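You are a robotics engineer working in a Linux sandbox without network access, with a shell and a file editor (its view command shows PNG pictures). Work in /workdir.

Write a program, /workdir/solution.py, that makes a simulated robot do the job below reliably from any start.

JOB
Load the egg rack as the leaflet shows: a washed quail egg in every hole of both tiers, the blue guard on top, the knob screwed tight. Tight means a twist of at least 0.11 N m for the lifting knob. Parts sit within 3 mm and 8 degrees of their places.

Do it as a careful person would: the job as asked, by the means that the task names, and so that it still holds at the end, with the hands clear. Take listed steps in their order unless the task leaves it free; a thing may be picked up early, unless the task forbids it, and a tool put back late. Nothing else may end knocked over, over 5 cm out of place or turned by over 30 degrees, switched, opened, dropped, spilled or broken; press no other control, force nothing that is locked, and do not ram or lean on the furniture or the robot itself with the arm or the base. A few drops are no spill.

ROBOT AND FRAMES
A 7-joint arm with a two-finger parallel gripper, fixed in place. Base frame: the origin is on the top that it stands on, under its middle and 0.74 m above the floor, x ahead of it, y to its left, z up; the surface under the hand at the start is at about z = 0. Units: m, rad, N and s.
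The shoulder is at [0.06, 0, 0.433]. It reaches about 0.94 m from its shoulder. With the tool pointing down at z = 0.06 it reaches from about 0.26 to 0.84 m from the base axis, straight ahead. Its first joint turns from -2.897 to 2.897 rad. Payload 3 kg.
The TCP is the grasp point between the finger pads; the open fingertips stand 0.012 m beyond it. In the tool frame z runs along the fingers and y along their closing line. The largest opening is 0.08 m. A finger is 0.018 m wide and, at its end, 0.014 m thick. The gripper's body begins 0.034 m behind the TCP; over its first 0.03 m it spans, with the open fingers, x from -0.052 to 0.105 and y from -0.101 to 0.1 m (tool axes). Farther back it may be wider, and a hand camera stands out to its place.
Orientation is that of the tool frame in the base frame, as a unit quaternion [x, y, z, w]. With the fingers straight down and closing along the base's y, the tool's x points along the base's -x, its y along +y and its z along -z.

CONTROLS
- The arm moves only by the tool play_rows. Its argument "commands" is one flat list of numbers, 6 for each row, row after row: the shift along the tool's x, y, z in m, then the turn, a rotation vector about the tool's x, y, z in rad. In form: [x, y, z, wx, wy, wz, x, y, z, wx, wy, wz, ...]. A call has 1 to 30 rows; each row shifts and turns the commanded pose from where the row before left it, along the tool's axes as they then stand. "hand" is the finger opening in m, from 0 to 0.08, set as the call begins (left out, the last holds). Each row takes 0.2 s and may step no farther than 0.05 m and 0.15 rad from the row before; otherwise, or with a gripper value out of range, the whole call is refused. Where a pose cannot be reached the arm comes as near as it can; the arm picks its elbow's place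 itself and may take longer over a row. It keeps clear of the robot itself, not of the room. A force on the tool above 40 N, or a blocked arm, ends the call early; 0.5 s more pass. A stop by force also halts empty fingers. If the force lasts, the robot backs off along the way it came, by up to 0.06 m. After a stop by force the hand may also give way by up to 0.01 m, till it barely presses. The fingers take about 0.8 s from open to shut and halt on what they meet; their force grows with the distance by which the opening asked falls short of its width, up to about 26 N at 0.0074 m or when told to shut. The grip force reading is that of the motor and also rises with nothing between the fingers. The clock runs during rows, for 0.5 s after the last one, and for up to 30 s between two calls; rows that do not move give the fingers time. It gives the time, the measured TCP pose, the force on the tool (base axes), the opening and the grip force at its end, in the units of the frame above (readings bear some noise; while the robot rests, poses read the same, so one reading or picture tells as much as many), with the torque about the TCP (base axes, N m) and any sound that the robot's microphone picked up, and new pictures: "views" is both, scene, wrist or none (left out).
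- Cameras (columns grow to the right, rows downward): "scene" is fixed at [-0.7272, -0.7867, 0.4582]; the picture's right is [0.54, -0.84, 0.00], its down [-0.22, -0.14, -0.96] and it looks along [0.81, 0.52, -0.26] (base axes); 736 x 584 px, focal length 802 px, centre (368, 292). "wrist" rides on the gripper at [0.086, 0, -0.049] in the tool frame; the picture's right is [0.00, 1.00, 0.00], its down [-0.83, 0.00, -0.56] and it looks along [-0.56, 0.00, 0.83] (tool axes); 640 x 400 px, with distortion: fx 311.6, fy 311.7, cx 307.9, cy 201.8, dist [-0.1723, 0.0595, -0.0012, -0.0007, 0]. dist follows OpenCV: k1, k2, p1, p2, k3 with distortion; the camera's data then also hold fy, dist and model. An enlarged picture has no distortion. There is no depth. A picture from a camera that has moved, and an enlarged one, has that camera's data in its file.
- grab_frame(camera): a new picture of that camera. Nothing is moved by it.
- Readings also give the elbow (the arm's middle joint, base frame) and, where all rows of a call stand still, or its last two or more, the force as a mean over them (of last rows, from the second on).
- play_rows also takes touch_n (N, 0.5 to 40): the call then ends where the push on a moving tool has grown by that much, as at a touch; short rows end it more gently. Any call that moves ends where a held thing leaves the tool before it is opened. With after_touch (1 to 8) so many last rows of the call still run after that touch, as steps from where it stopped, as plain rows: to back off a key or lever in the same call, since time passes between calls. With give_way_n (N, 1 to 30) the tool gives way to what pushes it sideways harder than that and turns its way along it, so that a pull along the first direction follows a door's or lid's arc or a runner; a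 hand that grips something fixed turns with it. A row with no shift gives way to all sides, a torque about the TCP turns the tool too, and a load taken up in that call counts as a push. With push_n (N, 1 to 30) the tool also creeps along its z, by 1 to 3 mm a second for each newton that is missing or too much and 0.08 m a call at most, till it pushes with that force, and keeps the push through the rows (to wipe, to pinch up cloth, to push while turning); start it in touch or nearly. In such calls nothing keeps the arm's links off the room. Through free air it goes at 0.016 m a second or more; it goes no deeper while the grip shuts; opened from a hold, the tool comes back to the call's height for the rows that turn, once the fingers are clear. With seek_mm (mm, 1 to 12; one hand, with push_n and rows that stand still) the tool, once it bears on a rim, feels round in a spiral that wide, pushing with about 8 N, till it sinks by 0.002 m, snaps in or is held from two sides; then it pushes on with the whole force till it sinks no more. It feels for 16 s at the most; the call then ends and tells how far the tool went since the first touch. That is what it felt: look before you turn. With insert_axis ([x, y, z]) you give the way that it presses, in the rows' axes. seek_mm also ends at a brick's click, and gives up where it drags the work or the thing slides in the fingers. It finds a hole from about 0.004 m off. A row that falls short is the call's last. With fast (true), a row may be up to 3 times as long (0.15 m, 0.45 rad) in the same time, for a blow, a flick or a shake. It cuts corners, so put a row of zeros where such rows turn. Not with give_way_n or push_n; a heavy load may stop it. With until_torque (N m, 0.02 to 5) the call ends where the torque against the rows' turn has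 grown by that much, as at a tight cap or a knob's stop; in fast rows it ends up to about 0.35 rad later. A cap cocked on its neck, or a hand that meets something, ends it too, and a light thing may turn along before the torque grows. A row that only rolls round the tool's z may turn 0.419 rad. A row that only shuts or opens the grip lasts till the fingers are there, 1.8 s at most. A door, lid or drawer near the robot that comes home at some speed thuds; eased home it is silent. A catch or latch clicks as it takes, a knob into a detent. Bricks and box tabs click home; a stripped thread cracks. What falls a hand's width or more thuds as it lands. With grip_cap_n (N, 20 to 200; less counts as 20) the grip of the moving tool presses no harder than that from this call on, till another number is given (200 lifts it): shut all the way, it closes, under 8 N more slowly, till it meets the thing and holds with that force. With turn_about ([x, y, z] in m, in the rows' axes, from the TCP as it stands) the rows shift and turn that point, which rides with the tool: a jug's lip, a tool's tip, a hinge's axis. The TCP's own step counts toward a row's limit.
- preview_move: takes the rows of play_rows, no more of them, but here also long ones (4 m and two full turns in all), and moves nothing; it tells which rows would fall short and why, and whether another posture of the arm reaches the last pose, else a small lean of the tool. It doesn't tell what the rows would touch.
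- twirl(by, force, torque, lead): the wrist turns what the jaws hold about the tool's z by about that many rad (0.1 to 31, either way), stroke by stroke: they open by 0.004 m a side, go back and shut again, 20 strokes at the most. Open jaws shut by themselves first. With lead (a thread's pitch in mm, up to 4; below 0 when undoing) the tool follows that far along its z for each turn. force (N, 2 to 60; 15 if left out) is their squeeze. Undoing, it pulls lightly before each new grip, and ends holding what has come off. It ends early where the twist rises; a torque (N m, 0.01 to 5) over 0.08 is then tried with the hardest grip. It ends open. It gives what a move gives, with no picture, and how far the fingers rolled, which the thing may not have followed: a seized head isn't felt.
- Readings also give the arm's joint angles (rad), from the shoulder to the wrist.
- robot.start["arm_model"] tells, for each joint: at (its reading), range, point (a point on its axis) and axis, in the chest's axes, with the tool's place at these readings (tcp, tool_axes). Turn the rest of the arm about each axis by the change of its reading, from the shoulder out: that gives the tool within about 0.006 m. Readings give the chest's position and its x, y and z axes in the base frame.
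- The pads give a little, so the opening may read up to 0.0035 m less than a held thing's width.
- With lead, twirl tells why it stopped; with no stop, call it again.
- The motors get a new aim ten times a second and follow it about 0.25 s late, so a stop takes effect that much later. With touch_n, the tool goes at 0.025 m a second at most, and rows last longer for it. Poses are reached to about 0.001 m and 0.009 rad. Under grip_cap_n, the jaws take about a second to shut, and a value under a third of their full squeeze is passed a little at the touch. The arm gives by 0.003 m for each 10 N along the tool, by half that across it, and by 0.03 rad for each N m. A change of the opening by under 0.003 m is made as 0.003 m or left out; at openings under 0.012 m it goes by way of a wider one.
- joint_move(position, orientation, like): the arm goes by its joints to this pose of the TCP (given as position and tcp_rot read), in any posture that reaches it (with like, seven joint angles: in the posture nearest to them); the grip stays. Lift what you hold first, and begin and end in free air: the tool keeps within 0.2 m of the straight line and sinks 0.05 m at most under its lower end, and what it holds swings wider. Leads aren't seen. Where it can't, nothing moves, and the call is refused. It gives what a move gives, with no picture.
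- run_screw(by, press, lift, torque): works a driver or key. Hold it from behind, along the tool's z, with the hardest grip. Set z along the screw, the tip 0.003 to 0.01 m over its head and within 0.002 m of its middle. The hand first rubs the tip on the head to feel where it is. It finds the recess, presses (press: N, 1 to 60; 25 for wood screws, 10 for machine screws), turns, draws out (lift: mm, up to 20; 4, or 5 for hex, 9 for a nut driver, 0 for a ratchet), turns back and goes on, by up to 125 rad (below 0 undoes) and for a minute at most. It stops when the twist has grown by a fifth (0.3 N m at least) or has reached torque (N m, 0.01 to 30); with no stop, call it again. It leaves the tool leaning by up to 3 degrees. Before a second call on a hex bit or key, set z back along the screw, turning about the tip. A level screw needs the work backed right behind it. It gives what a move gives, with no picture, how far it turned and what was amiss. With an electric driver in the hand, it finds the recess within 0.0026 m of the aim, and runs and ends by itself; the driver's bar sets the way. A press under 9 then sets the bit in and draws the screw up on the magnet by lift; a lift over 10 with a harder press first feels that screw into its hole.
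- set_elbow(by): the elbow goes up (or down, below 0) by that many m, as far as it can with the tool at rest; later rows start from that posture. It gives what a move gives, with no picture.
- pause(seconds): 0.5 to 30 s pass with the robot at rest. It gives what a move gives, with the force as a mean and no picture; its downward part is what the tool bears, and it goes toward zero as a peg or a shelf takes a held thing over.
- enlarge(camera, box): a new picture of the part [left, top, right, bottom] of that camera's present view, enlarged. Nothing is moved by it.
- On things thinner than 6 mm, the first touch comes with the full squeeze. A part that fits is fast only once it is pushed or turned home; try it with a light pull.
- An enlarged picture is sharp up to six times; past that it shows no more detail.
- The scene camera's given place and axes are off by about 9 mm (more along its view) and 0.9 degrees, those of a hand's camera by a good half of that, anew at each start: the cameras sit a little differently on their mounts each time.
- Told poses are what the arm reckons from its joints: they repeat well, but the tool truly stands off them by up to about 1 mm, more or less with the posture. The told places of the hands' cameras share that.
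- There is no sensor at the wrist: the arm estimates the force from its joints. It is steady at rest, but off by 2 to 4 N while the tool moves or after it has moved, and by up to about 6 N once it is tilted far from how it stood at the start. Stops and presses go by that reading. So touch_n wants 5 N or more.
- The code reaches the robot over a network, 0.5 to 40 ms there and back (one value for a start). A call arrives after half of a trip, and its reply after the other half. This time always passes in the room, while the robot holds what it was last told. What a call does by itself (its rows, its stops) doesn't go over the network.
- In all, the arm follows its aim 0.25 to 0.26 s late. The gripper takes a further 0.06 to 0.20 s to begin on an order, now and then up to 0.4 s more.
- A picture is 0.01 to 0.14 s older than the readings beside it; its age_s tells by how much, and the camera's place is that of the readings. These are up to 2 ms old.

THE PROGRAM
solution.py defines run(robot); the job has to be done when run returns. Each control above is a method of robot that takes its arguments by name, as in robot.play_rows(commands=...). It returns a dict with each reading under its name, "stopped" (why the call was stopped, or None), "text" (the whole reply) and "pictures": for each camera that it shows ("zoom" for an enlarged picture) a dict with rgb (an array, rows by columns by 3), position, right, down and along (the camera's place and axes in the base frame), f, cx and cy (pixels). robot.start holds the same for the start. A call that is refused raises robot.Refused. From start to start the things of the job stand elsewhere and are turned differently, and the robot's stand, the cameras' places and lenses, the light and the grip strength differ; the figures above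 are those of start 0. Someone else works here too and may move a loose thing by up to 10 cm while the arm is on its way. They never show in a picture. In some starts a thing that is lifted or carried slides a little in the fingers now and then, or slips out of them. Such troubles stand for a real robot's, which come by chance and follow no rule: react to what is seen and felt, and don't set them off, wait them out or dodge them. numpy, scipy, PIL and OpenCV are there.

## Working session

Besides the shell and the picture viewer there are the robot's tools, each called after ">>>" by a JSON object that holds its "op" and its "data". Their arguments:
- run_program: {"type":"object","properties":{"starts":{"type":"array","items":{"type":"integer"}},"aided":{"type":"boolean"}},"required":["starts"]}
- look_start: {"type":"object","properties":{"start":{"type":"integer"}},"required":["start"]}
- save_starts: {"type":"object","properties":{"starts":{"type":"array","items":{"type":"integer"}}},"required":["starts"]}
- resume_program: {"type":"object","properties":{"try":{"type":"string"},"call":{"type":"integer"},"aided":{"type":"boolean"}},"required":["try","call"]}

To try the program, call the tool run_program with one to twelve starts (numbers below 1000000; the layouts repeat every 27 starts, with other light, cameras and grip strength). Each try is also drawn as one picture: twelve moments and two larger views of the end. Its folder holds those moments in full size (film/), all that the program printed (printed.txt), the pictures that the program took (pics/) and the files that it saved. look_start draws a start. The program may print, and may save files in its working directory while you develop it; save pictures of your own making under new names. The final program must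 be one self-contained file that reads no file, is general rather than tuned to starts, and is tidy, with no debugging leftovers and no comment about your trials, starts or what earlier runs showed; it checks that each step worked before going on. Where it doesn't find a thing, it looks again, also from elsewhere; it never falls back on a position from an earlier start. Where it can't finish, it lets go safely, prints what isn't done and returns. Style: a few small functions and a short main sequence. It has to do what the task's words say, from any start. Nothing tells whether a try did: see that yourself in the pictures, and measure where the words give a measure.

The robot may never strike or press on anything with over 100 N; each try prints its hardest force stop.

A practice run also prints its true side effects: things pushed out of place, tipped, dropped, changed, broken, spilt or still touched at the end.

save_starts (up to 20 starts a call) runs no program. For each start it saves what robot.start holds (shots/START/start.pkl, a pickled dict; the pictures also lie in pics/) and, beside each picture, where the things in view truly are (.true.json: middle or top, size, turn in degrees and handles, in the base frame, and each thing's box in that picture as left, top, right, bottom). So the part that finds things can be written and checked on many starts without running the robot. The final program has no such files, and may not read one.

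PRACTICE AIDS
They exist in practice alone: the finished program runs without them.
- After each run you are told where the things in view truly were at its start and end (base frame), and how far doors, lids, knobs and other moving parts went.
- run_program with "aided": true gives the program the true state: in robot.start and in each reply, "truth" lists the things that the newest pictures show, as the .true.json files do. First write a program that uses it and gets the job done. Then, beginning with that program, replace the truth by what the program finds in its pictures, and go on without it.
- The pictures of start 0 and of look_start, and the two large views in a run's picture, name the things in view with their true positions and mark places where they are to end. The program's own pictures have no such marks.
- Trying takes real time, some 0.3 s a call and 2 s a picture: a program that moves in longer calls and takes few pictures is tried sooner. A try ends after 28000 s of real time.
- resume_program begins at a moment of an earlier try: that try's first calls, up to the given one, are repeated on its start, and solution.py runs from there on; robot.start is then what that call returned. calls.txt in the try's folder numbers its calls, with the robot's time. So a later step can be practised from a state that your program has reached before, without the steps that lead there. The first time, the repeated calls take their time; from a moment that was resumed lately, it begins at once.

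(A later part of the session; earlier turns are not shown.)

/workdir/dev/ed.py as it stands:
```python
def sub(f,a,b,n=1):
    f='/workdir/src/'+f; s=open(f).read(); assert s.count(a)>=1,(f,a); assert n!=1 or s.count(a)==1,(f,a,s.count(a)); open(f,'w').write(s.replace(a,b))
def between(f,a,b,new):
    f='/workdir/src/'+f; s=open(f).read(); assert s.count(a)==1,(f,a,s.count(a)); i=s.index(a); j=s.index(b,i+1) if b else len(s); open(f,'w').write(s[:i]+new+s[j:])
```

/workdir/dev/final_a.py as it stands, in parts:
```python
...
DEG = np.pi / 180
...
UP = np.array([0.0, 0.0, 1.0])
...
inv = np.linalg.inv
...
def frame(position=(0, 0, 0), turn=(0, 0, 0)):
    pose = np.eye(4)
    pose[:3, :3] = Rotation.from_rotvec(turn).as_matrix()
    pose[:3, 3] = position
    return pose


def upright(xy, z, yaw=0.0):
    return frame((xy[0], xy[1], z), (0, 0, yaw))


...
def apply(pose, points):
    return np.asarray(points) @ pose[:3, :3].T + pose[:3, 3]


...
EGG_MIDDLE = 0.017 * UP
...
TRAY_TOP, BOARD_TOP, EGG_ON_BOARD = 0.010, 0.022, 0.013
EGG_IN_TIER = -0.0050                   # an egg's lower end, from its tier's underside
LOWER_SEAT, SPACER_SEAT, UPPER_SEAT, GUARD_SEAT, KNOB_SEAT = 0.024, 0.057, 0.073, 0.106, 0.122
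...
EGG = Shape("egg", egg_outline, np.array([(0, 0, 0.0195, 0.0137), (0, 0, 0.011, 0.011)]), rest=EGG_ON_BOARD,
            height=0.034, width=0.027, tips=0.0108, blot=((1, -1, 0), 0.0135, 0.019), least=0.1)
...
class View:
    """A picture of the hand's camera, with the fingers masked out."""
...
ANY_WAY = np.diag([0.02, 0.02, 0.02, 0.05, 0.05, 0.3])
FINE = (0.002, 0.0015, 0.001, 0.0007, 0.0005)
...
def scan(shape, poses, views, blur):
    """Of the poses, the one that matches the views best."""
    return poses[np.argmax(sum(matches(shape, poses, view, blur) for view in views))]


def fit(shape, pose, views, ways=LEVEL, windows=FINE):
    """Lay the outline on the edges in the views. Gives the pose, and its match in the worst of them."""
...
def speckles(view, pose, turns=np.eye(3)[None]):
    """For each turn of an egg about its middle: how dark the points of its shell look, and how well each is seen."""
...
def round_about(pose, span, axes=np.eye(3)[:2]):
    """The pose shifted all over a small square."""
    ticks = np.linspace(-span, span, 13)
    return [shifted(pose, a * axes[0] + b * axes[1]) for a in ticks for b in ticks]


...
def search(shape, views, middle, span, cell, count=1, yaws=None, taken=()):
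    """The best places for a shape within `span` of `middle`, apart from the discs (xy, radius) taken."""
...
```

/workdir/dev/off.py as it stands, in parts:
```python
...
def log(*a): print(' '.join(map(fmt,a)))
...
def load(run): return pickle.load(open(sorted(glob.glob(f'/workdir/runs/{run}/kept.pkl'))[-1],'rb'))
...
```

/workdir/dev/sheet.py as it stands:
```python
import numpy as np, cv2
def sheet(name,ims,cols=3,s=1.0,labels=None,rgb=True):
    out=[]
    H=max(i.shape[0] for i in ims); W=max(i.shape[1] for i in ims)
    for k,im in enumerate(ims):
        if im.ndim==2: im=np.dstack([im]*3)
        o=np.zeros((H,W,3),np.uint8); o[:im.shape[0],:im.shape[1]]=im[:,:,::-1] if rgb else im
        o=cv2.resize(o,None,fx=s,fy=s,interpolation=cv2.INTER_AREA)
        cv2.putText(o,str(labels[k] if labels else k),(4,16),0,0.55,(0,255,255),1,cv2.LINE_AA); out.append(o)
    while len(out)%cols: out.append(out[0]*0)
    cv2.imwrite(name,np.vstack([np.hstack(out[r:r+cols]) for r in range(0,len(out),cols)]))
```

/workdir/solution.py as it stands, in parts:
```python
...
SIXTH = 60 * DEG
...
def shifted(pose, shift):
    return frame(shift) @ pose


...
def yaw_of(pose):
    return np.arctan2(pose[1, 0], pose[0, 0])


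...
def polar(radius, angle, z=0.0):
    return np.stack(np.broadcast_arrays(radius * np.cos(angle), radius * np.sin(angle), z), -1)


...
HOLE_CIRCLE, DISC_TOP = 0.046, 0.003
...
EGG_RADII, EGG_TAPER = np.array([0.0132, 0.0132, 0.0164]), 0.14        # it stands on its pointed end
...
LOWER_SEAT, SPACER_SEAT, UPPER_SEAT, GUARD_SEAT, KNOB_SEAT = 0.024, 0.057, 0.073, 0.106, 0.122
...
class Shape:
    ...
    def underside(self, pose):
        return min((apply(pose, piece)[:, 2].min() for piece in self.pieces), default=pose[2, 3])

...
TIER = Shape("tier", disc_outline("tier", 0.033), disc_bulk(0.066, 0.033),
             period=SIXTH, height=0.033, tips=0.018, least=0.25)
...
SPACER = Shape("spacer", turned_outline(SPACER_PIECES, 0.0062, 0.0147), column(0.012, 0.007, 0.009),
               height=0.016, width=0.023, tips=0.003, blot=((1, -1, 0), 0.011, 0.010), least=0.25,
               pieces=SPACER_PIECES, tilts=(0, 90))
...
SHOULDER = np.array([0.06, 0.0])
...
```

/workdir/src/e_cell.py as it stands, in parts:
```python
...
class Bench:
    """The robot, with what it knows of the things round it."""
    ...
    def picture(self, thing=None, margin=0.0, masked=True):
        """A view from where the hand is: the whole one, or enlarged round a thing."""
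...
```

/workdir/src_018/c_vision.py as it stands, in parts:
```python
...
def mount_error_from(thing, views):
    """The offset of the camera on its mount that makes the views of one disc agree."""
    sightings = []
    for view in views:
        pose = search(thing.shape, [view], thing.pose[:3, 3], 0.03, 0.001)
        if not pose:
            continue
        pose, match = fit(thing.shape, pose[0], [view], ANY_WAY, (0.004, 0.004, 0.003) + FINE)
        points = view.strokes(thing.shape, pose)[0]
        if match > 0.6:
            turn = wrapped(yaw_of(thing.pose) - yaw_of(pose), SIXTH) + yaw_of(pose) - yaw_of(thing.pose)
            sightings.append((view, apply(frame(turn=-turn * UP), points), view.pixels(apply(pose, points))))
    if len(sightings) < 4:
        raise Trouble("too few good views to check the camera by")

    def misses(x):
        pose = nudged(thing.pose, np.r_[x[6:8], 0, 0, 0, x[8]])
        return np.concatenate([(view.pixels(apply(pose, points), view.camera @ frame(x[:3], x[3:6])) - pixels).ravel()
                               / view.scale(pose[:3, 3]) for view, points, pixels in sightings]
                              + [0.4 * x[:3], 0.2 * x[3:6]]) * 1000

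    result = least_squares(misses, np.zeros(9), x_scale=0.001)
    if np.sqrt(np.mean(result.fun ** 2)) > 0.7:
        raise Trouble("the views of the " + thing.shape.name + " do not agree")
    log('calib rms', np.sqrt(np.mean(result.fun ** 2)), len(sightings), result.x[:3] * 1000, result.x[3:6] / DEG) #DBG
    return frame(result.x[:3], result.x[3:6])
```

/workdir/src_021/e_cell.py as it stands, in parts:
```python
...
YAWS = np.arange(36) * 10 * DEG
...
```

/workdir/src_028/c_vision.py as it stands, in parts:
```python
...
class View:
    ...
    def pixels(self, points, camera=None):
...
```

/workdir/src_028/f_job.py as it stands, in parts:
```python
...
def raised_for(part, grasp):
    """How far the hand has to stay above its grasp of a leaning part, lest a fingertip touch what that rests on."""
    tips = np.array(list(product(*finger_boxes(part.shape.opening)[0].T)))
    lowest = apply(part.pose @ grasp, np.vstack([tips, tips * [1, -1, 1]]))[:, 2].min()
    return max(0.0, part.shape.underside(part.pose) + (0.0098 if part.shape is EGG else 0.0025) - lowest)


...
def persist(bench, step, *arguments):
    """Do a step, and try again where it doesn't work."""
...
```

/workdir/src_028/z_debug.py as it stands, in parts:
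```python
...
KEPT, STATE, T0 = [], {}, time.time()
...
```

View /workdir/v/a.png

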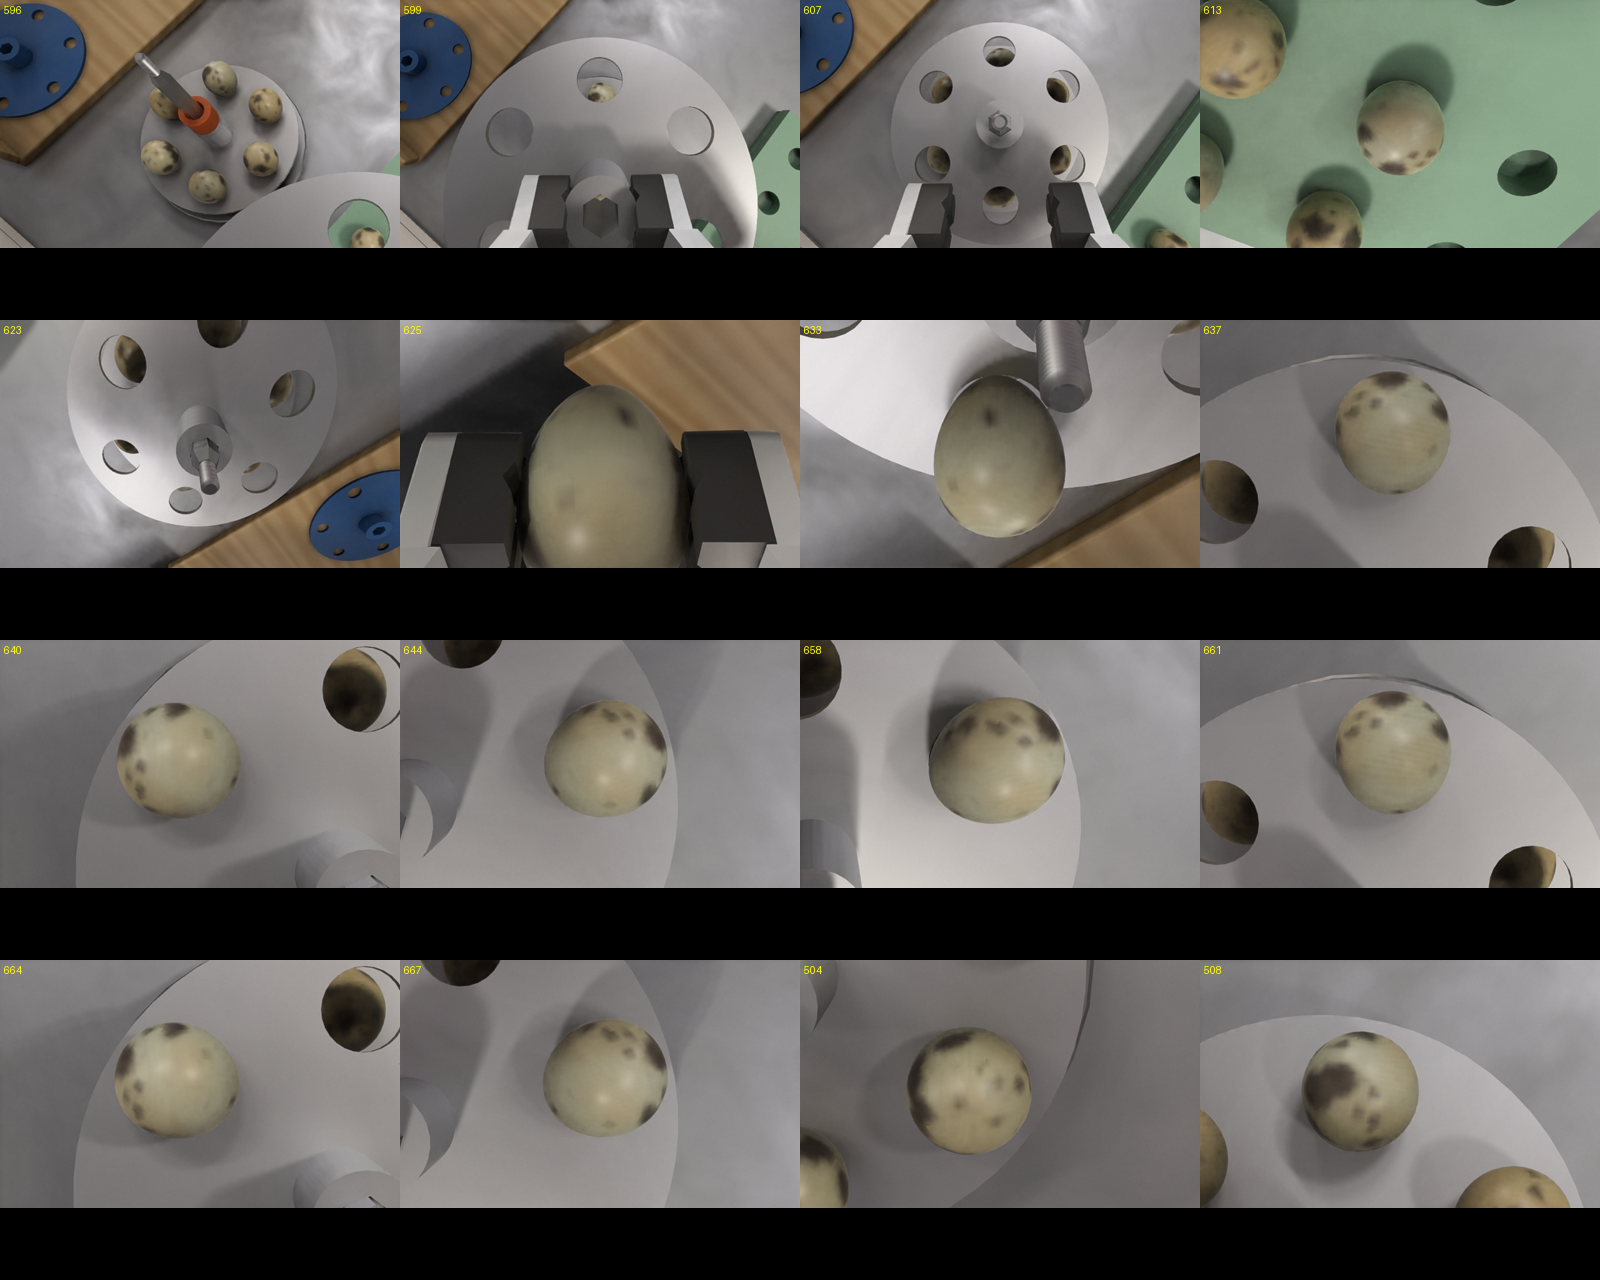

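```bash
cd /workdir && cat runs/052_start210/pics/613_zoom.json | head -c 900; echo; cat dev/off.py; cat src/z_debug.py; grep -n "DBG" src/e_cell.py src/c_vision.py | cut -c1-200
```

```text
{"position": [0.3084, 0.5141, 0.165], "right": [-0.8669, -0.4985, 0.0021], "down": [-0.4122, 0.7193, 0.5592], "along": [-0.2802, 0.484, -0.829], "f": 773.9, "cx": 320.7, "cy": 205.3, "age_s": 0.022}
import sys,pickle,time,json,glob; sys.path.insert(0,'/workdir/dev')
from sheet import sheet
for f in sorted(glob.glob('/workdir/src/[a-z]_*.py')): exec(compile(open(f).read(),f,'exec'))
np.set_printoptions(precision=2,suppress=True,linewidth=160)
def log(*a): print(' '.join(map(fmt,a)))
def mark(*a): pass
SH={s.name:s for s in (TIER,GUARD,SPACER,KNOB,EGG,TRAY,BOARD,LEAFLET)}
def tool(p,q): return frame(p,Rotation.from_quat(q).as_rotvec())
def overlay(view,things,s=1,mask=False):
    im=cv2.resize(np.clip(view.rgb,0,255).astype(np.uint8),None,fx=s,fy=s,interpolation=cv2.INTER_CUBIC)
    if mask: im[cv2.resize(view.free,None,fx=s,fy=s)==0,1]=160
    for sh,pose in things:
        for u in view.strokes(sh,pose)[1]: cv2.circle(im,tuple((((u+.5)*s-.5)*16).astype(int)),14,(0,255,0) if sh.name in('spacer',) else (255,0,0),-1,cv2.LINE_AA,4)
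    return im
def load(run): return pickle.load(open(sorted(glob.glob(f'/workdir/runs/{run}/kept.pkl'))[-1],'rb'))
def view_of(k,err=None):
    v=View(dict(k['picture'],rgb=cv2.imdecode(k['picture']['rgb'],-1)),k['tool'],k['opening'],k['mount'] if err is None else err)
    v.free=cv2.imdecode(k['free'],-1); return v
def shape_of(k,name): return rack_shape([Thing(SH[n],p) for n,p in k['mounted']]) if name=='rack' else SH[name]
class Fake:
    def __init__(s,start): s.start=start


import pickle, time, traceback
KEPT, STATE, T0 = [], {}, time.time()
def fmt(x):
    if isinstance(x, np.ndarray) and x.shape == (4, 4):
        return '(%.1f %.1f %.1f y%.1f t%.1f)' % (*x[:3, 3] * 1000, yaw_of(x) / DEG, tilt_of(x) / DEG)
    if isinstance(x, np.ndarray): return '[' + ' '.join('%.2f' % v for v in x.ravel()) + ']'
    return '%.2f' % x if isinstance(x, float) else str(x)
LINES = []
def log(*a):
    LINES.append('%3d ' % STATE.get('calls', 0) + ' '.join(map(fmt, a)))
def keep(view, picture, bench):
    view.index = len(KEPT)
    KEPT.append(dict(picture=dict(picture, rgb=cv2.imencode('.png', picture['rgb'])[1]), tool=view.tool, opening=bench.arm.opening, mount=bench.mount,
                     free=cv2.imencode('.png', view.free)[1], marks=[], call=STATE.get('calls', 0), mounted=[(t.shape.name, t.pose) for t in bench.mounted],
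                     held=bench.held and (bench.held.shape.name, bench.held.pose.copy()), truth=STATE.get('truth')))
    STATE['bench'] = bench
def mark(views, thing):
    for v in views: KEPT[v.index]['marks'].append((thing.shape.name, thing.pose.copy()))
    LINES[-1] += ' pic ' + ','.join(str(v.index) for v in views)
class Spy:
    def __init__(s, robot): s.r, s.start, s.Refused = robot, robot.start, robot.Refused
    def __getattr__(s, name):
        def call(**k):
            STATE['calls'] = STATE.get('calls', 0) + 1
            try: reply = getattr(s.r, name)(**k)
            except s.r.Refused as e:
                log('REFUSED', name, str(e)); raise
            if reply.get('truth'): STATE['truth'] = reply['truth']
            extra = [l for l in reply['text'].split('\n') if l.split(':')[0] not in ('time', 'position', 'tcp_rot', 'wrist_force', 'ft_torque', 'grip_width', 'gripper_force', 'joint angles', 'elbow', 'chest position', 'chest axes', "joints allow a turn about the tool's z of", 'taken', 'every row is in reach', 'mean force') and name not in ('enlarge', 'pause') and not l.startswith('truth')]
            if reply['stopped'] or extra: log('NOTE', name, str(extra or reply['stopped']).replace('the force on the tool changed by as much as was asked', 'touch').split('; the commanded')[0], np.array(reply.get('position', [0])) * 1000)
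            if name == 'joint_move' and abs(np.array(reply['joint angles']) - k['like']).max() > 0.25: log('POSTURE', np.array(k['like']), np.array(reply['joint angles']))
            STATE['time'] = reply.get('time', STATE.get('time'))
            return reply
        return call
real_run = run
def run(robot):
    try: real_run(Spy(robot))
    except Exception:
        log(traceback.format_exc()); print(traceback.format_exc()[-120:])
    b = STATE.get('bench')
    open('log.txt', 'w').write('\n'.join(LINES) + '\n')
    pickle.dump(dict(kept=KEPT, start={k: v for k, v in robot.start.items()}), open('kept.pkl', 'wb'))
    print('mounted', b and len(b.mounted), 'real %.0f s, cpu %.0f s' % (time.time() - T0, time.process_time()))
src/e_cell.py:74:        keep(view, picture, self) #DBG
src/e_cell.py:153:            log('scenery', thing.shape.name, thing.pose) #DBG
src/e_cell.py:154:            mark(views, thing) #DBG
src/e_cell.py:175:        for thing in found: #DBG
src/e_cell.py:176:            log('stock', thing.shape.name, thing.pose) #DBG
src/e_cell.py:177:            mark(views, thing) #DBG
src/e_cell.py:197:        log('post', rack.pose, match) #DBG
src/e_cell.py:198:        mark(views, rack) #DBG
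src/e_cell.py:226:        log('sight', shape.name, pose, 'match', match, 'moved', apart(pose, thing.pose) * 1000) #DBG
src/e_cell.py:227:        mark([view], Thing(shape, pose)) #DBG
src/e_cell.py:251:        log('  fits', near[1], far[1]) #DBG
src/e_cell.py:252:        change = inv(view.tool) @ pose @ inv(self.held.pose) #DBG
src/e_cell.py:253:        log('held', shape.name, 'shift', (pose[:3, 3] - guess[:3, 3]) * 1000, 'turn', Rotation.from_matrix(change[:3, :3]).as_rotvec() / DEG, 'match', match, 'width', self.arm.openin
src/e_cell.py:254:        mark([view], Thing(shape, pose)) #DBG
src/e_cell.py:268:            log('on post', shape.name, pose, match, 'off', apart(pose, self.rack.pose) * 1000) #DBG
src/e_cell.py:269:            mark(views, Thing(shape, pose)) #DBG
src/e_cell.py:293:            log('placed', part.shape.name, (pose - thing.pose)[:3, 3] * 1000, match) #DBG
src/e_cell.py:294:            mark([view], Thing(part.shape, pose)) #DBG
src/c_vision.py:146:    log('  speckles', scores.max(), pose) #DBG
src/c_vision.py:163:    log('  ways up', *[f[1] for f in fits]) #DBG
src/c_vision.py:227:        log('  search', shape.name, float(best[at]), found[-1]) #DBG
src/c_vision.py:249:            log('  calib view', match) #DBG
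src/c_vision.py:269:    log('calib rms', np.sqrt(np.mean(first.fun ** 2)), len(sightings), len(pads), np.sqrt(np.mean(misses(x) ** 2)), x[:3] * 1000, x[3:6] / DEG, 'change', (x - first.x)[:3] * 1000, 
```

```bash
cd /workdir && cat > dev/an210.py <<'EOF'
exec(open('/workdir/dev/off.py').read())
from PIL import Image
def vw(n, run='052_start210'):
    f = glob.glob(f'/workdir/runs/{run}/pics/{n:03d}_*.json')[0]
    j = json.load(open(f)); j['rgb'] = np.array(Image.open(f[:-4] + 'png').convert('RGB'))
    cam = frame(j['position'], Rotation.from_matrix(np.column_stack([j[k] for k in ('right', 'down', 'along')])).as_rotvec())
    v = View(j, frame((0, 0, 5)), 0.08, inv(frame((0, 0, 5))) @ cam); v.free[3:-3, 3:-3] = 1
    return v
v0 = vw(613)
g = upright((0.264, 0.537), EGG_ON_BOARD)
p0, m = fit(EGG, scan(EGG, round_about(g, 0.006), [v0], 0.0005), [v0]); log(p0, m)
skin = speckles(v0, p0)
for n in (633, 637, 640, 644, 658):
    v = vw(n)
    g = upright((0.292, 0.302), UPPER_SEAT + EGG_IN_TIER)
    p, m = fit(EGG, scan(EGG, round_about(g, 0.005), [v], 0.0005), [v]); log(n, p, m, 'middle', apply(p, EGG_MIDDLE) * 1000)
    # wide search incl. yaw
    best = []
    for yaw in range(0, 360, 6):
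        ticks = np.arange(-10, 11) * 4 * DEG
        turns = Rotation.from_rotvec(np.array(list(product(ticks, ticks, [0])))).as_matrix() @ frame(turn=yaw * DEG * UP)[:3, :3]
        seen, weight = speckles(v, p, turns)
        weight = weight * skin[1] + 1e-9
        a, b = (x - np.sum(x * weight, 1, keepdims=True) / weight.sum(1, keepdims=True) for x in (seen, skin[0]))
        s = np.sum(a * b * weight, 1) / np.sqrt(np.sum(a * a * weight, 1) * np.sum(b * b * weight, 1) + 1e-9) * np.minimum(1, weight.sum(1) / 100)
        k = s.argmax(); best.append((round(float(s[k]), 2), yaw, (turns[k][:, 2] * 57).round().tolist()[:2], int(weight[k].sum())))
    print('   ', sorted(best)[::-1][:4])
views = [vw(n) for n in (633, 637, 640, 644, 658)]
p, m = fit(EGG, upright((0.290, 0.300), UPPER_SEAT + EGG_IN_TIER), views, ANY_WAY * [1, 1, 1, 6, 6, 1], (0.003, 0.003) + FINE); log('multi', p, m, apply(p, EGG_MIDDLE) * 1000, p[:3, 2] * 57)
EOF
python3 dev/an210.py
```

```text
(269.5 530.3 13.0 y0.0 t0.0) 0.44
633 (288.2 296.7 68.0 y0.0 t0.0) 0.49 middle [288.15 296.69 85.00]
    [(0.0, 354, [-15.0, -19.0], 0), (0.0, 348, [-8.0, -12.0], 0), (0.0, 342, [30.0, 4.0], 0), (0.0, 336, [30.0, 8.0], 0)]
637 (293.2 302.6 68.0 y0.0 t0.0) 0.65 middle [293.19 302.64 85.00]
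    [(0.0, 354, [-34.0, -34.0], 0), (0.0, 348, [37.0, 0.0], 0), (0.0, 342, [34.0, 0.0], 0), (0.0, 336, [27.0, 0.0], 0)]
640 (293.4 297.2 68.0 y0.0 t0.0) 0.70 middle [293.41 297.20 85.00]
    [(0.0, 354, [-31.0, -34.0], 0), (0.0, 348, [-34.0, -34.0], 0), (0.0, 342, [-34.0, -34.0], 0), (0.0, 336, [37.0, 7.0], 0)]
644 (288.5 303.3 68.0 y0.0 t0.0) 0.69 middle [288.46 303.30 85.00]
    [(0.0, 354, [37.0, 4.0], 0), (0.0, 348, [37.0, 0.0], 0), (0.0, 342, [34.0, 0.0], 0), (0.0, 336, [33.0, -4.0], 0)]
658 (288.4 300.3 68.0 y0.0 t0.0) 0.61 middle [288.44 300.30 85.00]
    [(0.0, 354, [37.0, -4.0], 0), (0.0, 348, [37.0, -7.0], 0), (0.0, 342, [33.0, -7.0], 0), (0.0, 336, [36.0, -11.0], 0)]
multi (289.2 295.1 73.3 y-0.5 t15.3) 0.34 [290.31 299.43 89.65] [3.83 14.52 54.99]
```

```bash
cd /workdir && cat > dev/an210b.py <<'EOF'
exec(open('/workdir/dev/an210.py').read().split('v0 = vw')[0])
v0 = vw(613); print(v0.rgb.shape, v0.free.mean())
for n in (613,): print(open(glob.glob(f'/workdir/runs/052_start210/pics/{n}_*.json')[0]).read())
for xy in ((0.264, 0.537), (0.265, 0.589), (0.263, 0.485)):
    print(xy, v0.pixels(apply(upright(xy, EGG_ON_BOARD), EGG_MIDDLE)))
EOF
python3 dev/an210b.py; sed -n '/^def speckles/,/^def round_about/p' src/c_vision.py
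```

```text
(397, 640, 3) 0.9756533375314862
{"position": [0.3084, 0.5141, 0.165], "right": [-0.8669, -0.4985, 0.0021], "down": [-0.4122, 0.7193, 0.5592], "along": [-0.2802, 0.484, -0.829], "f": 773.9, "cx": 320.7, "cy": 205.3, "age_s": 0.022}
(0.264, 0.537) [473.32 -27.88]
(0.265, 0.589) [320.25 186.79]
(0.263, 0.485) [ 695.28 -339.18]
def speckles(view, pose, turns=np.eye(3)[None]):
    """For each turn of an egg about its middle: how dark the points of its shell look, and how well each is seen."""
    heights = np.linspace(-1, 1, 1500)
    directions = polar(np.sqrt(1 - heights ** 2), np.arange(1500) * 2.4, heights)
    middle, turns = apply(pose, EGG_MIDDLE), (turns @ pose[:3, :3]).transpose(0, 2, 1)
    fine, coarse = (view.smoothed(blur * view.scale(middle))[..., 0] + 8 for blur in (0.0004, 0.0025))
    pixels = view.pixels(on_shell(directions) @ turns + middle)
    facing = directions @ turns @ unit(view.camera[:3, 3] - middle)
    return (np.clip(view.sample(np.log(fine / coarse), pixels), -0.4, 0.1),
            np.clip((facing - 0.6) * 4, 0, 1) * view.sample(view.free, pixels))


def follow_speckles(skin, view, pose):
    """An egg's pose, turned about its middle till its speckles agree with those seen before; None if they don't."""
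    for step, count in ((4, 7), (2, 3), (1, 3), (0.5, 3), (0.5, 3)):
        ticks = np.arange(-count, count + 1) * step * DEG
        turns = np.array(list(product(ticks, ticks, ticks[count - 1:count + 2] / 2)))
        seen, weight = speckles(view, pose, Rotation.from_rotvec(turns).as_matrix())
        weight = weight * skin[1] + 1e-9
        a, b = (x - np.sum(x * weight, 1, keepdims=True) / weight.sum(1, keepdims=True) for x in (seen, skin[0]))
        scores = np.sum(a * b * weight, 1) / np.sqrt(np.sum(a * a * weight, 1) * np.sum(b * b * weight, 1) + 1e-9)
        scores *= np.minimum(1, weight.sum(1) / 100)
        middle = apply(pose, EGG_MIDDLE)
        pose = frame(middle, turns[scores.argmax()]) @ frame(-middle) @ pose
        pose = fit(EGG, pose, [view], windows=FINE[1 if step > 2 else 2:])[0]
    log('  speckles', scores.max(), pose) #DBG
    return pose if scores.max() > 0.5 else None


def round_about(pose, span, axes=np.eye(3)[:2]):
```

```bash
cd /workdir && sed -i 's/(0.264, 0.537), EGG_ON/(0.265, 0.589), EGG_ON/' dev/an210.py && python3 dev/an210.py
```

```text
(264.6 590.2 13.0 y0.0 t0.0) 0.60
633 (288.2 296.7 68.0 y0.0 t0.0) 0.49 middle [288.15 296.69 85.00]
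    [(0.59, 48, [12.0, 8.0], 111), (0.57, 42, [8.0, 8.0], 109), (0.56, 36, [4.0, 12.0], 115), (0.55, 54, [16.0, 4.0], 105)]
637 (293.2 302.6 68.0 y0.0 t0.0) 0.65 middle [293.19 302.64 85.00]
    [(0.63, 138, [-19.0, -23.0], 155), (0.62, 132, [-19.0, -23.0], 161), (0.51, 144, [-19.0, -23.0], 149), (0.49, 126, [-23.0, -23.0], 162)]
640 (293.4 297.2 68.0 y0.0 t0.0) 0.70 middle [293.41 297.20 85.00]
    [(0.78, 132, [-15.0, -23.0], 171), (0.71, 138, [-12.0, -23.0], 170), (0.68, 126, [-15.0, -23.0], 173), (0.57, 144, [-8.0, -16.0], 155)]
644 (288.5 303.3 68.0 y0.0 t0.0) 0.69 middle [288.46 303.30 85.00]
    [(0.52, 132, [-23.0, -23.0], 147), (0.47, 126, [-23.0, -23.0], 154), (0.45, 138, [-23.0, -23.0], 139), (0.39, 120, [-19.0, -23.0], 166)]
658 (288.4 300.3 68.0 y0.0 t0.0) 0.61 middle [288.44 300.30 85.00]
    [(0.51, 252, [12.0, -4.0], 106), (0.5, 258, [8.0, -4.0], 99), (0.49, 246, [16.0, -4.0], 114), (0.48, 240, [19.0, -8.0], 124)]
multi (289.2 295.1 73.3 y-0.5 t15.3) 0.34 [290.31 299.43 89.65] [3.83 14.52 54.99]
```

```bash
cd /workdir && python3 - <<'EOF'
import glob, re, collections
t = []; n = 0
for f in sorted(glob.glob('runs/0[2-5]*/log.txt')):
    L = open(f).read().splitlines()
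    n += sum('lowered egg' in l for l in L)
    for i, l in enumerate(L):
        if 'stood askew' in l:
            prev = [x for x in L[:i] if 'speckles' in x]
            j = max(k for k in range(i) if ' grasp egg' in L[k])
            s = [x for x in L[:j] if 'speckles' in x]
            if s:
                m = re.search(r'speckles (\S+) .* t([\d.]+)\)', s[-1]); t.append((float(m[2]), float(m[1]), f[5:18], l[:4]))
        if "can't see the" in l: print(f, l)
print(n, len(t)); t.sort(); print(t[-16:])
print(collections.Counter(int(x[0]) // 2 * 2 for x in t))
EOF
```

```text
733 163
[(11.5, 0.82, '051_start121/', '476 '), (11.6, 0.87, '051_start113/', '553 '), (11.7, 0.87, '021_start42/l', '544 '), (12.9, 0.92, '026_start100/', '523 '), (13.0, 0.94, '021_start29/l', '410 '), (13.1, 0.92, '022_start60/l', '501 '), (13.2, 0.81, '051_start121/', '504 '), (13.5, 0.9, '021_start29/l', '809 '), (13.7, 0.83, '021_start29/l', '201 '), (14.3, 0.69, '026_start100/', '551 '), (16.9, 0.84, '051_start108/', '385 '), (17.5, 0.84, '021_start45/l', '575 '), (18.2, 0.86, '026_start100/', '495 '), (20.6, 0.33, '021_start29/l', '595 '), (21.7, 0.73, '021_start29/l', '565 '), (41.4, 0.55, '021_start29/l', '670 ')]
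Counter({4: 78, 2: 28, 6: 26, 8: 9, 10: 9, 12: 6, 16: 2, 20: 2, 14: 1, 18: 1, 40: 1})
```

```bash
cd /workdir && python3 - <<'EOF'
import json, numpy as np
for n in (613, 623, 625, 633):
    j = json.load(open(f'runs/052_start210/pics/{n}_zoom.json')); r = j['right']; print(n, j['position'], np.degrees(np.arctan2(r[1], r[0])).round(1), j['along'])
EOF
sed -n 560,584p runs/052_start210/calls.txt
```

```text
613 [0.3084, 0.5141, 0.165] -150.1 [-0.2802, 0.484, -0.829]
623 [0.3471, 0.367, 0.2075] -39.7 [-0.3614, -0.43, -0.8274]
625 [0.3471, 0.367, 0.2075] -39.7 [-0.3614, -0.43, -0.8274]
633 [0.3532, 0.3737, 0.2148] -39.8 [-0.3697, -0.4271, -0.8252]
560 667.2 s joint_move
561 668.1 s joint_move
562 669.2 s pause
563 669.2 s enlarge
564 669.4 s preview_move
565 670.7 s play_rows
566 672.5 s play_rows
567 673.4 s play_rows
568 675.3 s play_rows
569 676.5 s joint_move
570 680.2 s joint_move
571 681.1 s joint_move
572 682.1 s pause
573 682.2 s enlarge
574 683.6 s pause
575 683.7 s enlarge
576 684.7 s play_rows
577 686.0 s play_rows
578 687.2 s play_rows
579 688.1 s play_rows
580 689.4 s play_rows
581 690.4 s play_rows
582 691.4 s pause
583 691.5 s enlarge
584 692.9 s joint_move
```

```bash
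cd /workdir && python3 - <<'EOF'
import glob, re
for run, call in (('051_start108', 385), ('051_start121', 476), ('051_start121', 504), ('051_start113', 553), ('026_start100', 495), ('021_start45', 575)):
    L = open(f'runs/{run}/log.txt').read().splitlines()
    i = next(k for k, l in enumerate(L) if l.startswith(str(call)) and 'askew' in l)
    j = max(k for k in range(i) if 'placed egg' in L[k])
    a = max(k for k in range(j) if 'gripped' in L[k])
    print('==', run)
    for l in L[a:j + 2]:
        if 'search' not in l and 'fits' not in l: print(l[:150])
EOF
```

```text
== 051_start108
355   gripped 25.70 [1.50 -0.50 -1.00]
356 place 0.97 [1.01 0.42 -0.88 2.73 2.61 -0.01 1.77]
364 sight rack (373.2 -102.1 0.0 y-7.8 t0.0) match 0.78 moved 0.74 pic 66
366 held egg shift [0.10 -0.18 -0.31] turn [-0.00 0.00 -0.00] match 0.80 width 25.50 pic 67
369   lowered egg [0.15 0.29 0.30] [1.00 0.70 1.90]
374 placed egg [2.27 -0.70 0.00] 0.81 pic 68
374   speckles 0.84 (324.2 -95.2 68.7 y97.9 t16.9)
== 051_start121
450   gripped 25.40 [0.80 0.10 1.30]
451 place 1.33 [0.06 0.27 0.06 2.63 -0.09 0.24 -3.29]
456 sight rack (518.7 83.3 0.0 y-26.6 t0.0) match 0.82 moved 0.66 pic 87
458 held egg shift [1.96 0.72 -0.42] turn [-0.00 0.00 0.00] match 0.74 width 25.20 pic 88
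461   lowered egg [0.86 0.20 1.29] [5.00 -0.10 4.10]
466 placed egg [1.17 1.35 0.00] 0.63 pic 89
466   speckles 0.82 (478.3 57.3 68.3 y-160.4 t11.5)
== 051_start121
475   gripped 25.20 [3.40 0.00 1.10]
476 TROUBLE the egg stood askew
479 place 0.54 [0.05 0.25 0.07 2.64 -0.08 0.25 -3.30]
484 sight rack (518.9 83.4 0.0 y-26.6 t0.0) match 0.77 moved 0.29 pic 92
486 held egg shift [1.04 0.38 0.72] turn [0.00 0.00 -0.00] match 0.77 width 25.20 pic 93
489   lowered egg [0.40 -0.12 0.90] [4.90 1.30 4.20]
494 placed egg [1.06 1.03 0.00] 0.62 pic 94
494   speckles 0.81 (477.7 56.9 68.4 y-159.4 t13.2)
== 051_start113
527   gripped 25.30 [-1.20 -0.20 2.10]
528 place 0.71 [-0.35 0.13 -0.00 2.79 -0.00 0.40 -0.00]
533 sight rack (338.7 -141.9 0.0 y32.5 t0.0) match 0.78 moved 0.22 pic 92
535 held egg shift [0.78 -0.29 0.01] turn [-0.00 0.00 0.00] match 0.68 width 25.30 pic 93
538   lowered egg [-0.16 0.03 -0.69] [0.50 1.60 1.60]
543 placed egg [-0.43 1.51 0.00] 0.75 pic 94
543   speckles 0.87 (376.4 -119.6 68.3 y17.6 t11.6)
== 026_start100
469   gripped 25.40 [1.00 0.90 2.50]
470 place 1.50 [0.84 0.33 0.00 2.51 0.01 0.30 0.13]
475 sight rack (332.1 315.8 0.0 y-18.7 t0.0) match 0.73 moved 0.50 pic 81
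477 held egg shift [-0.01 -0.01 -0.75] turn [-0.00 -0.00 -0.00] match 0.74 width 25.40 pic 82
480   lowered egg [0.13 0.06 0.46] [0.10 -1.00 3.80]
485 placed egg [-2.40 -2.17 0.00] 0.67 pic 83
485   speckles 0.86 (369.8 347.7 68.9 y-101.1 t18.2)
== 021_start45
549   gripped 25.30 [1.90 0.00 -0.40]
550 place 1.12 [0.55 0.29 -0.00 2.57 -0.02 0.28 0.40]
555 sight rack (391.0 220.7 0.0 y11.8 t0.0) match 0.77 moved 0.43 pic 95
557 held egg shift [-1.26 -0.21 0.57] turn [0.00 0.00 0.00] match 0.68 width 25.30 pic 96
560 NOTE play_rows ["stopped in row 3: touch [437.40 230.50 92.20]
560   lowered egg [-0.39 0.12 1.87] [-0.10 -1.00 0.20]
565 placed egg [-1.54 0.43 0.00] 0.67 pic 97
565   speckles 0.84 (439.6 230.4 68.8 y10.5 t17.5)
```

```bash
cd /workdir && cat > dev/slotstat.py <<'EOF'
import glob, re, collections, sys, numpy as np
S = collections.defaultdict(list)
for f in sorted(glob.glob('runs/026*/log.txt') + glob.glob('runs/051*/log.txt') + glob.glob('runs/022*/log.txt') + glob.glob('runs/05[3-9]*/log.txt')):
    L = open(f).read().splitlines(); seen = []; rack = None
    for i, l in enumerate(L):
        m = re.search(r'sight rack \((\S+) (\S+) ', l)
        if m: rack = np.array([float(m[1]), float(m[2])])
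        if 'lowered egg' in l:
            low = [float(x) for x in re.search(r'\[(.*?)\]', l)[1].split()]
            nxt = next((k for k in range(i + 1, min(i + 6, len(L))) if 'placed egg' in L[k]), None)
            if nxt is None or 'speckles' not in L[nxt + 1]: continue
            off = np.array([float(x) for x in re.search(r'\[(.*?)\]', L[nxt])[1].split()][:2])
            m = re.search(r'\((\S+) (\S+) (\S+) y\S+ t([\d.]+)\)', L[nxt + 1]); p = np.array([float(m[k]) for k in (1, 2, 3)])
            if any(np.linalg.norm(p - q) < 20 for q in seen): continue
            seen.append(p); r = (p[:2] - rack) / np.linalg.norm(p[:2] - rack)
            S[len(seen) - 1].append((float(m[4]), off @ r, r[0] * off[1] - r[1] * off[0], low[2], np.linalg.norm(p[:2] - rack) - 46))
for k in sorted(S):
    a = np.array(S[k]); print(k, len(a), 'tilt med %.1f p90 %.1f max %.1f' % (np.median(a[:, 0]), np.percentile(a[:, 0], 90), a[:, 0].max()), 'radial %.2f+-%.2f tang %.2f+-%.2f z %.2f+-%.2f tipr %.2f+-%.2f' % tuple(v for j in (1, 2, 3, 4) for v in (a[:, j].mean(), a[:, j].std())))
EOF
python3 dev/slotstat.py
```

```text
0 35 tilt med 2.0 p90 4.8 max 7.5 radial -0.30+-0.39 tang 0.08+-0.44 z -0.24+-0.36 tipr 0.24+-0.51
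1 35 tilt med 2.2 p90 4.4 max 8.5 radial -0.28+-0.36 tang 0.23+-0.49 z -0.03+-0.31 tipr 0.38+-0.63
2 35 tilt med 2.0 p90 5.5 max 7.1 radial -0.28+-0.36 tang -0.13+-0.44 z -0.22+-0.32 tipr 0.08+-0.63
3 35 tilt med 2.1 p90 4.7 max 9.7 radial -0.27+-0.31 tang 0.06+-0.49 z -0.20+-0.34 tipr 0.13+-0.67
4 35 tilt med 1.1 p90 3.6 max 7.2 radial -0.07+-0.23 tang -0.16+-0.46 z -0.05+-0.33 tipr 0.25+-0.49
5 35 tilt med 1.6 p90 3.8 max 5.1 radial -0.06+-0.23 tang 0.14+-0.78 z -0.07+-0.29 tipr -0.17+-0.52
6 35 tilt med 1.8 p90 4.9 max 16.9 radial -0.38+-0.50 tang 0.01+-0.47 z -0.09+-0.39 tipr 0.20+-0.84
7 35 tilt med 1.8 p90 4.1 max 4.9 radial -0.28+-0.31 tang 0.07+-0.37 z -0.22+-0.29 tipr -0.02+-0.48
8 35 tilt med 2.0 p90 5.1 max 8.1 radial -0.36+-0.30 tang -0.18+-0.45 z -0.07+-0.38 tipr 0.05+-0.69
9 35 tilt med 1.8 p90 3.4 max 4.6 radial -0.24+-0.22 tang 0.09+-0.41 z -0.20+-0.29 tipr 0.06+-0.51
10 35 tilt med 2.2 p90 5.8 max 11.6 radial -0.14+-0.33 tang -0.03+-0.60 z -0.19+-0.42 tipr -0.06+-0.72
11 35 tilt med 2.3 p90 5.7 max 18.2 radial -0.40+-0.58 tang 0.02+-0.40 z -0.15+-0.50 tipr 0.43+-0.80
```

```bash
cd /workdir && sed -n '/def inspect/,$p' src/e_cell.py; cat dev/harness2.py | head -40; cat dev/tilt2.py
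```

```text
    def inspect(self, part):
        """The pose in which the camera finds a mounted part, from here or from elsewhere; None if it doesn't."""
        thing = Thing(part.shape, self.rack.pose @ part.pose)
        others = self.views_round(thing, 0.0, [(bearing, 22, 0.2) for bearing in (0, -90, 90)])
        for view in chain([self.picture(thing, 0.01)], others):
            pose, match = fit(thing.shape, scan(thing.shape, round_about(thing.pose, 0.003), [view], 0.0005), [view])
            log('placed', part.shape.name, (pose - thing.pose)[:3, 3] * 1000, match) #DBG
            mark([view], Thing(part.shape, pose)) #DBG
            if match > FAIR_MATCH and apart(pose, thing.pose) < 0.005:
                pose = follow_speckles(part.skin, view, pose) if part.skin else pose
                if pose is not None:
                    return pose


real_lower = lower
def lower(bench, place):
    name = bench.held.shape.name + ('2' if place[2, 3] > 0.07 and bench.held.shape is TIER else '')
    if name in STATE['drops']:
        STATE['drops'].remove(name)
        above = placing_way(bench.held.shape, place, bench.held.pose)[0]
        off = np.r_[STATE['rng'].normal(0, 0.0007, 2), -STATE['rng'].uniform(0, 0.022)]
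        bench.arm.move(nudged(above, np.r_[off, 0, 0, STATE['rng'].choice([0, 0, 0.3])]), step=0.01)
        bench.arm.grip(bench.held.shape.width + 0.012)
        log('DROPPED', name, off * 1000)
        print('dropped', name)
        raise Trouble('dropped on purpose')
    real_lower(bench, place)


def real_run(robot):
    bench = Bench(robot)
    STATE['rng'] = np.random.default_rng(int(robot.start['pictures']['wrist']['rgb'].sum()))
    STATE['drops'] = [str(x) for x in STATE['rng'].choice(['tier', 'spacer', 'tier2', 'guard', 'knob'], 2, replace=False)]
    persist(bench, Bench.get_bearings)
    persist(bench, Bench.take_stock)
    persist(bench, make_room)
    for shape, slot, leans in ((TIER, LOWER_SEAT, (45, 0)), (SPACER, SPACER_SEAT, (45, 15, 0)), (TIER, UPPER_SEAT, (45, 0)), (GUARD, GUARD_SEAT, (0,)), (KNOB, KNOB_SEAT + THREAD_LENGTH, (0, 40))):
        persist(bench, put_on, shape, slot * UP, leans)
    persist(bench, screw)
    print('turned', bench.turned)
exec(open('/workdir/dev/off.py').read())
import os,itertools
for d in sorted(glob.glob('/workdir/runs/'+sys.argv[1])):
    K=pickle.load(open(d+'/kept.pkl','rb'))['kept']; seen={}
    for i,k in enumerate(K):
        T=k['truth'] or []
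        if isinstance(T,dict): T=T['things']
        foot=[t for t in T if 'foot' in t['name']]
        if foot: F=np.array(foot[0]['centre'][:2]); Y=foot[0].get('yaw',foot[0].get('turn'))
        for t in T:
            if 'quail' in t['name'] and 'F' in globals() and np.linalg.norm(t['centre'][:2]-F)<0.06 and t['centre'][2]<0.095:
                a=np.degrees(np.arctan2(*(t['centre'][:2]-F)[::-1]))-Y
                key=[q for q in seen if q[0]==(t['centre'][2]>0.06) and abs(wrapped(q[1]-a,360))<20] or [(t['centre'][2]>0.06,round(a))]
                seen.setdefault(key[0],[]).append((k['call'],t['tilt']))
    print(os.path.basename(d),' '.join('%s[%s]'%('U' if q[0] else 'L',' '.join('%d@%d'%(g,next(r)[0]) for g,r in itertools.groupby(v,key=lambda x:x[1]))) for q,v in seen.items() if max(x[1] for x in v)>=int(sys.argv[2])))
```

```bash
cd /workdir && python3 - <<'EOF'
exec(open('/workdir/dev/ed.py').read())
between('c_vision.py', 'def follow_speckles(', 'def round_about(', '''def agreement(skin, view, pose, turns):
    """For each turn of an egg, how well its speckles agree with those seen before: 1 at best."""
    seen, weight = speckles(view, pose, Rotation.from_rotvec(turns).as_matrix())
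    weight = weight * skin[1] + 1e-9
    a, b = (x - np.sum(x * weight, 1, keepdims=True) / weight.sum(1, keepdims=True) for x in (seen, skin[0]))
    scores = np.sum(a * b * weight, 1) / np.sqrt(np.sum(a * a * weight, 1) * np.sum(b * b * weight, 1) + 1e-9)
    return scores * np.minimum(1, weight.sum(1) / 100)


def rolled(pose, turn):
    middle = apply(pose, EGG_MIDDLE)
    return frame(middle, turn) @ frame(-middle) @ pose


def follow_speckles(skin, view, pose):
    """An egg's pose, turned about its middle till its speckles agree with those seen before; None if they don't."""
    for step, count in ((4, 7), (2, 3), (1, 3), (0.5, 3), (0.5, 3)):
        ticks = np.arange(-count, count + 1) * step * DEG
        turns = np.array(list(product(ticks, ticks, ticks[count - 1:count + 2] / 2)))
        scores = agreement(skin, view, pose, turns)
        pose = fit(EGG, rolled(pose, turns[scores.argmax()]), [view], windows=FINE[1 if step > 2 else 2:])[0]
    log('  speckles', scores.max(), pose) #DBG
    return pose if scores.max() > 0.5 else None


def follow_far(skin, sightings):
    """The same for an egg that has rolled far, by several sightings of it (view, pose)."""
    ticks = np.arange(-60, 61, 5) * DEG
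    turns = np.array(list(product(ticks, repeat=3)))
    scores = [sum(agreement(skin, *sighting, some) for sighting in sightings) for some in np.split(turns, len(ticks))]
    log('  far', np.max(scores) / len(sightings), len(sightings), turns[np.argmax(scores)] / DEG) #DBG
    poses = (follow_speckles(skin, view, rolled(pose, turns[np.argmax(scores)])) for view, pose in sightings[::-1])
    return next((pose for pose in poses if pose is not None), None)


''')
sub('e_cell.py', '''        for view in chain([self.picture(thing, 0.01)], others):
''', '''        sightings = []
        for view in chain([self.picture(thing, 0.01)], others):
''')
sub('e_cell.py', '''                pose = follow_speckles(part.skin, view, pose) if part.skin else pose
                if pose is not None:
                    return pose
''', '''                sightings.append((view, pose))
                pose = follow_speckles(part.skin, view, pose) if part.skin else pose
                if pose is not None:
                    return pose
        return follow_far(part.skin, sightings) if sightings else None
''')
sub('f_job.py', '''    return max(0.0, part.shape.underside(part.pose) + (0.0098 if part.shape is EGG else 0.0025) - lowest)
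''', '''    floor = part.middle()[2] - 0.0072 if part.shape is EGG else part.shape.underside(part.pose) + 0.0025
    return max(0.0, floor - lowest)
''')
EOF
cat > dev/harness3.py <<'EOF'


from scipy.optimize import minimize
def rest_in_hole(place, roll):
    """place: upright pose in the hole; gives the rolled pose that rests on the hole's rim"""
    R = frame(turn=roll) @ frame(turn=yaw_of(place) * UP)
    ring = polar(0.0105, YAWS, DISC_TOP - EGG_IN_TIER) + place[:3, 3]
    def outside(m):
        p = (ring - m / 1000) @ R[:3, :3] / EGG_RADII
        return np.sum((p[:, :2] / (1 + EGG_TAPER * p[:, 2:])) ** 2, 1) + p[:, 2] ** 2 - 1
    m = minimize(lambda m: m[2], apply(place, EGG_MIDDLE) * 1000 + [0, 0, 3], method='SLSQP', constraints=dict(type='ineq', fun=outside)).x / 1000
    return shifted(R, m - apply(R, EGG_MIDDLE))
real_places = places_for
def places_for(bench, shape, slot):
    ps = real_places(bench, shape, slot)
    if shape is EGG and STATE.get('roll') is not None:
        p = shifted(rest_in_hole(ps[0], STATE['roll']), 0.0005 * UP)
        ps = [p @ frame(turn=y * UP) for y in YAWS]
    return ps
real_let_go = let_go
def let_go(bench, place):
    real_let_go(bench, place)
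    if STATE.get('roll') is not None and bench.mounted[-1].shape is EGG:
        back = rolled(place, -STATE['roll'])
        bench.mounted[-1].pose = frame(STATE['slot'], (yaw_of(back) - yaw_of(bench.rack.pose) + STATE['spin']) * UP)
        log('ROLLED', STATE['roll'] / DEG, 'size', np.linalg.norm(STATE['roll']) / DEG, 'spin', STATE['spin'] / DEG, place)
        STATE['roll'] = None
real_recover = recover
def recover(bench, trouble):
    if STATE.get('roll') is not None:
        STATE['roll'] = polar(np.linalg.norm(STATE['roll']) * 0.93, STATE['rng'].uniform(0, 7))
    real_recover(bench, trouble)
def tilts(bench):
    t = bench.robot.grab_frame(camera='wrist')['truth']
    return [x['tilt'] for x in t if 'quail' in x['name'] and np.linalg.norm(x['centre'] - apply(bench.rack.pose, STATE['slot'] + EGG_MIDDLE)) < 0.012]
real_take_out = take_out
def take_out(bench, egg, pose, leans):
    log('TRUTH before take out', tilts(bench), 'thought', pose)
    real_take_out(bench, egg, pose, leans)

def real_run(robot):
    bench = Bench(robot)
    rng = STATE['rng'] = np.random.default_rng(int(robot.start['pictures']['wrist']['rgb'].sum()))
    persist(bench, Bench.get_bearings)
    persist(bench, Bench.take_stock)
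    persist(bench, make_room)
    persist(bench, put_on, TIER, LOWER_SEAT * UP, (45, 0))
    level, leans = LOWER_SEAT, (10, 20, 30, 45)
    if rng.random() < 0.5:
        persist(bench, put_on, SPACER, SPACER_SEAT * UP, (45, 15, 0))
        persist(bench, put_on, TIER, UPPER_SEAT * UP, (45, 0))
        level, leans = UPPER_SEAT, (0, 10, 20, 30, 45)
    outward = np.arctan2(*(bench.rack.pose[:2, 3] - SHOULDER)[::-1])
    holes = round((outward - yaw_of(bench.rack.pose)) / SIXTH) + np.array([3, 4, 2, 5, 1, 0])
    out = []
    for slot, size in zip(polar(HOLE_CIRCLE, holes * SIXTH, level + EGG_IN_TIER), (25, 32, 40, 50)):
        STATE['slot'], STATE['roll'], STATE['spin'] = slot, polar(size * DEG, rng.uniform(0, 7)), rng.uniform(-30, 30) * DEG
        try:
            persist(bench, stand_egg, slot, leans, 3.5)
            persist(bench, stand_egg, slot, leans, 4.5)
        except Trouble as t:
            print('FAILED', size, t); break
        out.append((size, bench.attempt, tilts(bench))); log('TRUTH after', out[-1])
    print(level, out)
EOF
./build.sh && timeout 300 python3 dev/mock.py 021_start29 | tail -2; cat dev/harness3.py >> solution.py; python3 - <<'EOF'
exec(open('/workdir/solution.py').read())
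for a in (0, 15, 29, 45, 60, 90):
    p = rest_in_hole(upright((0, 0), 0), np.array([0, a * DEG, 0])); print(a, (apply(p, EGG_MIDDLE) * 1000).round(1))
EOF
```

```text
1725 solution.py
The rack is loaded and its knob is tight.
021_start29 calls 685 23s t0.8/45 e1.4/10 e1.4/20 e1.0/10 e0.9/10 e0.9/10 e1.5/10 s2.1/15 t0.5/45 e1.9/10 e1.9/20 e1.5/20 e1.5/10 e1.3/10 e2.4/20 g1.1/0 k0.8/0
0 [-0.   0.  16.4]
15 [ 0.7  0.  16.7]
29 [ 1.5  0.  17.4]
45 [ 2.2  0.  18.1]
60 [ 1.8  0.  18.4]
90 [-1.3  0.  18.1]
```

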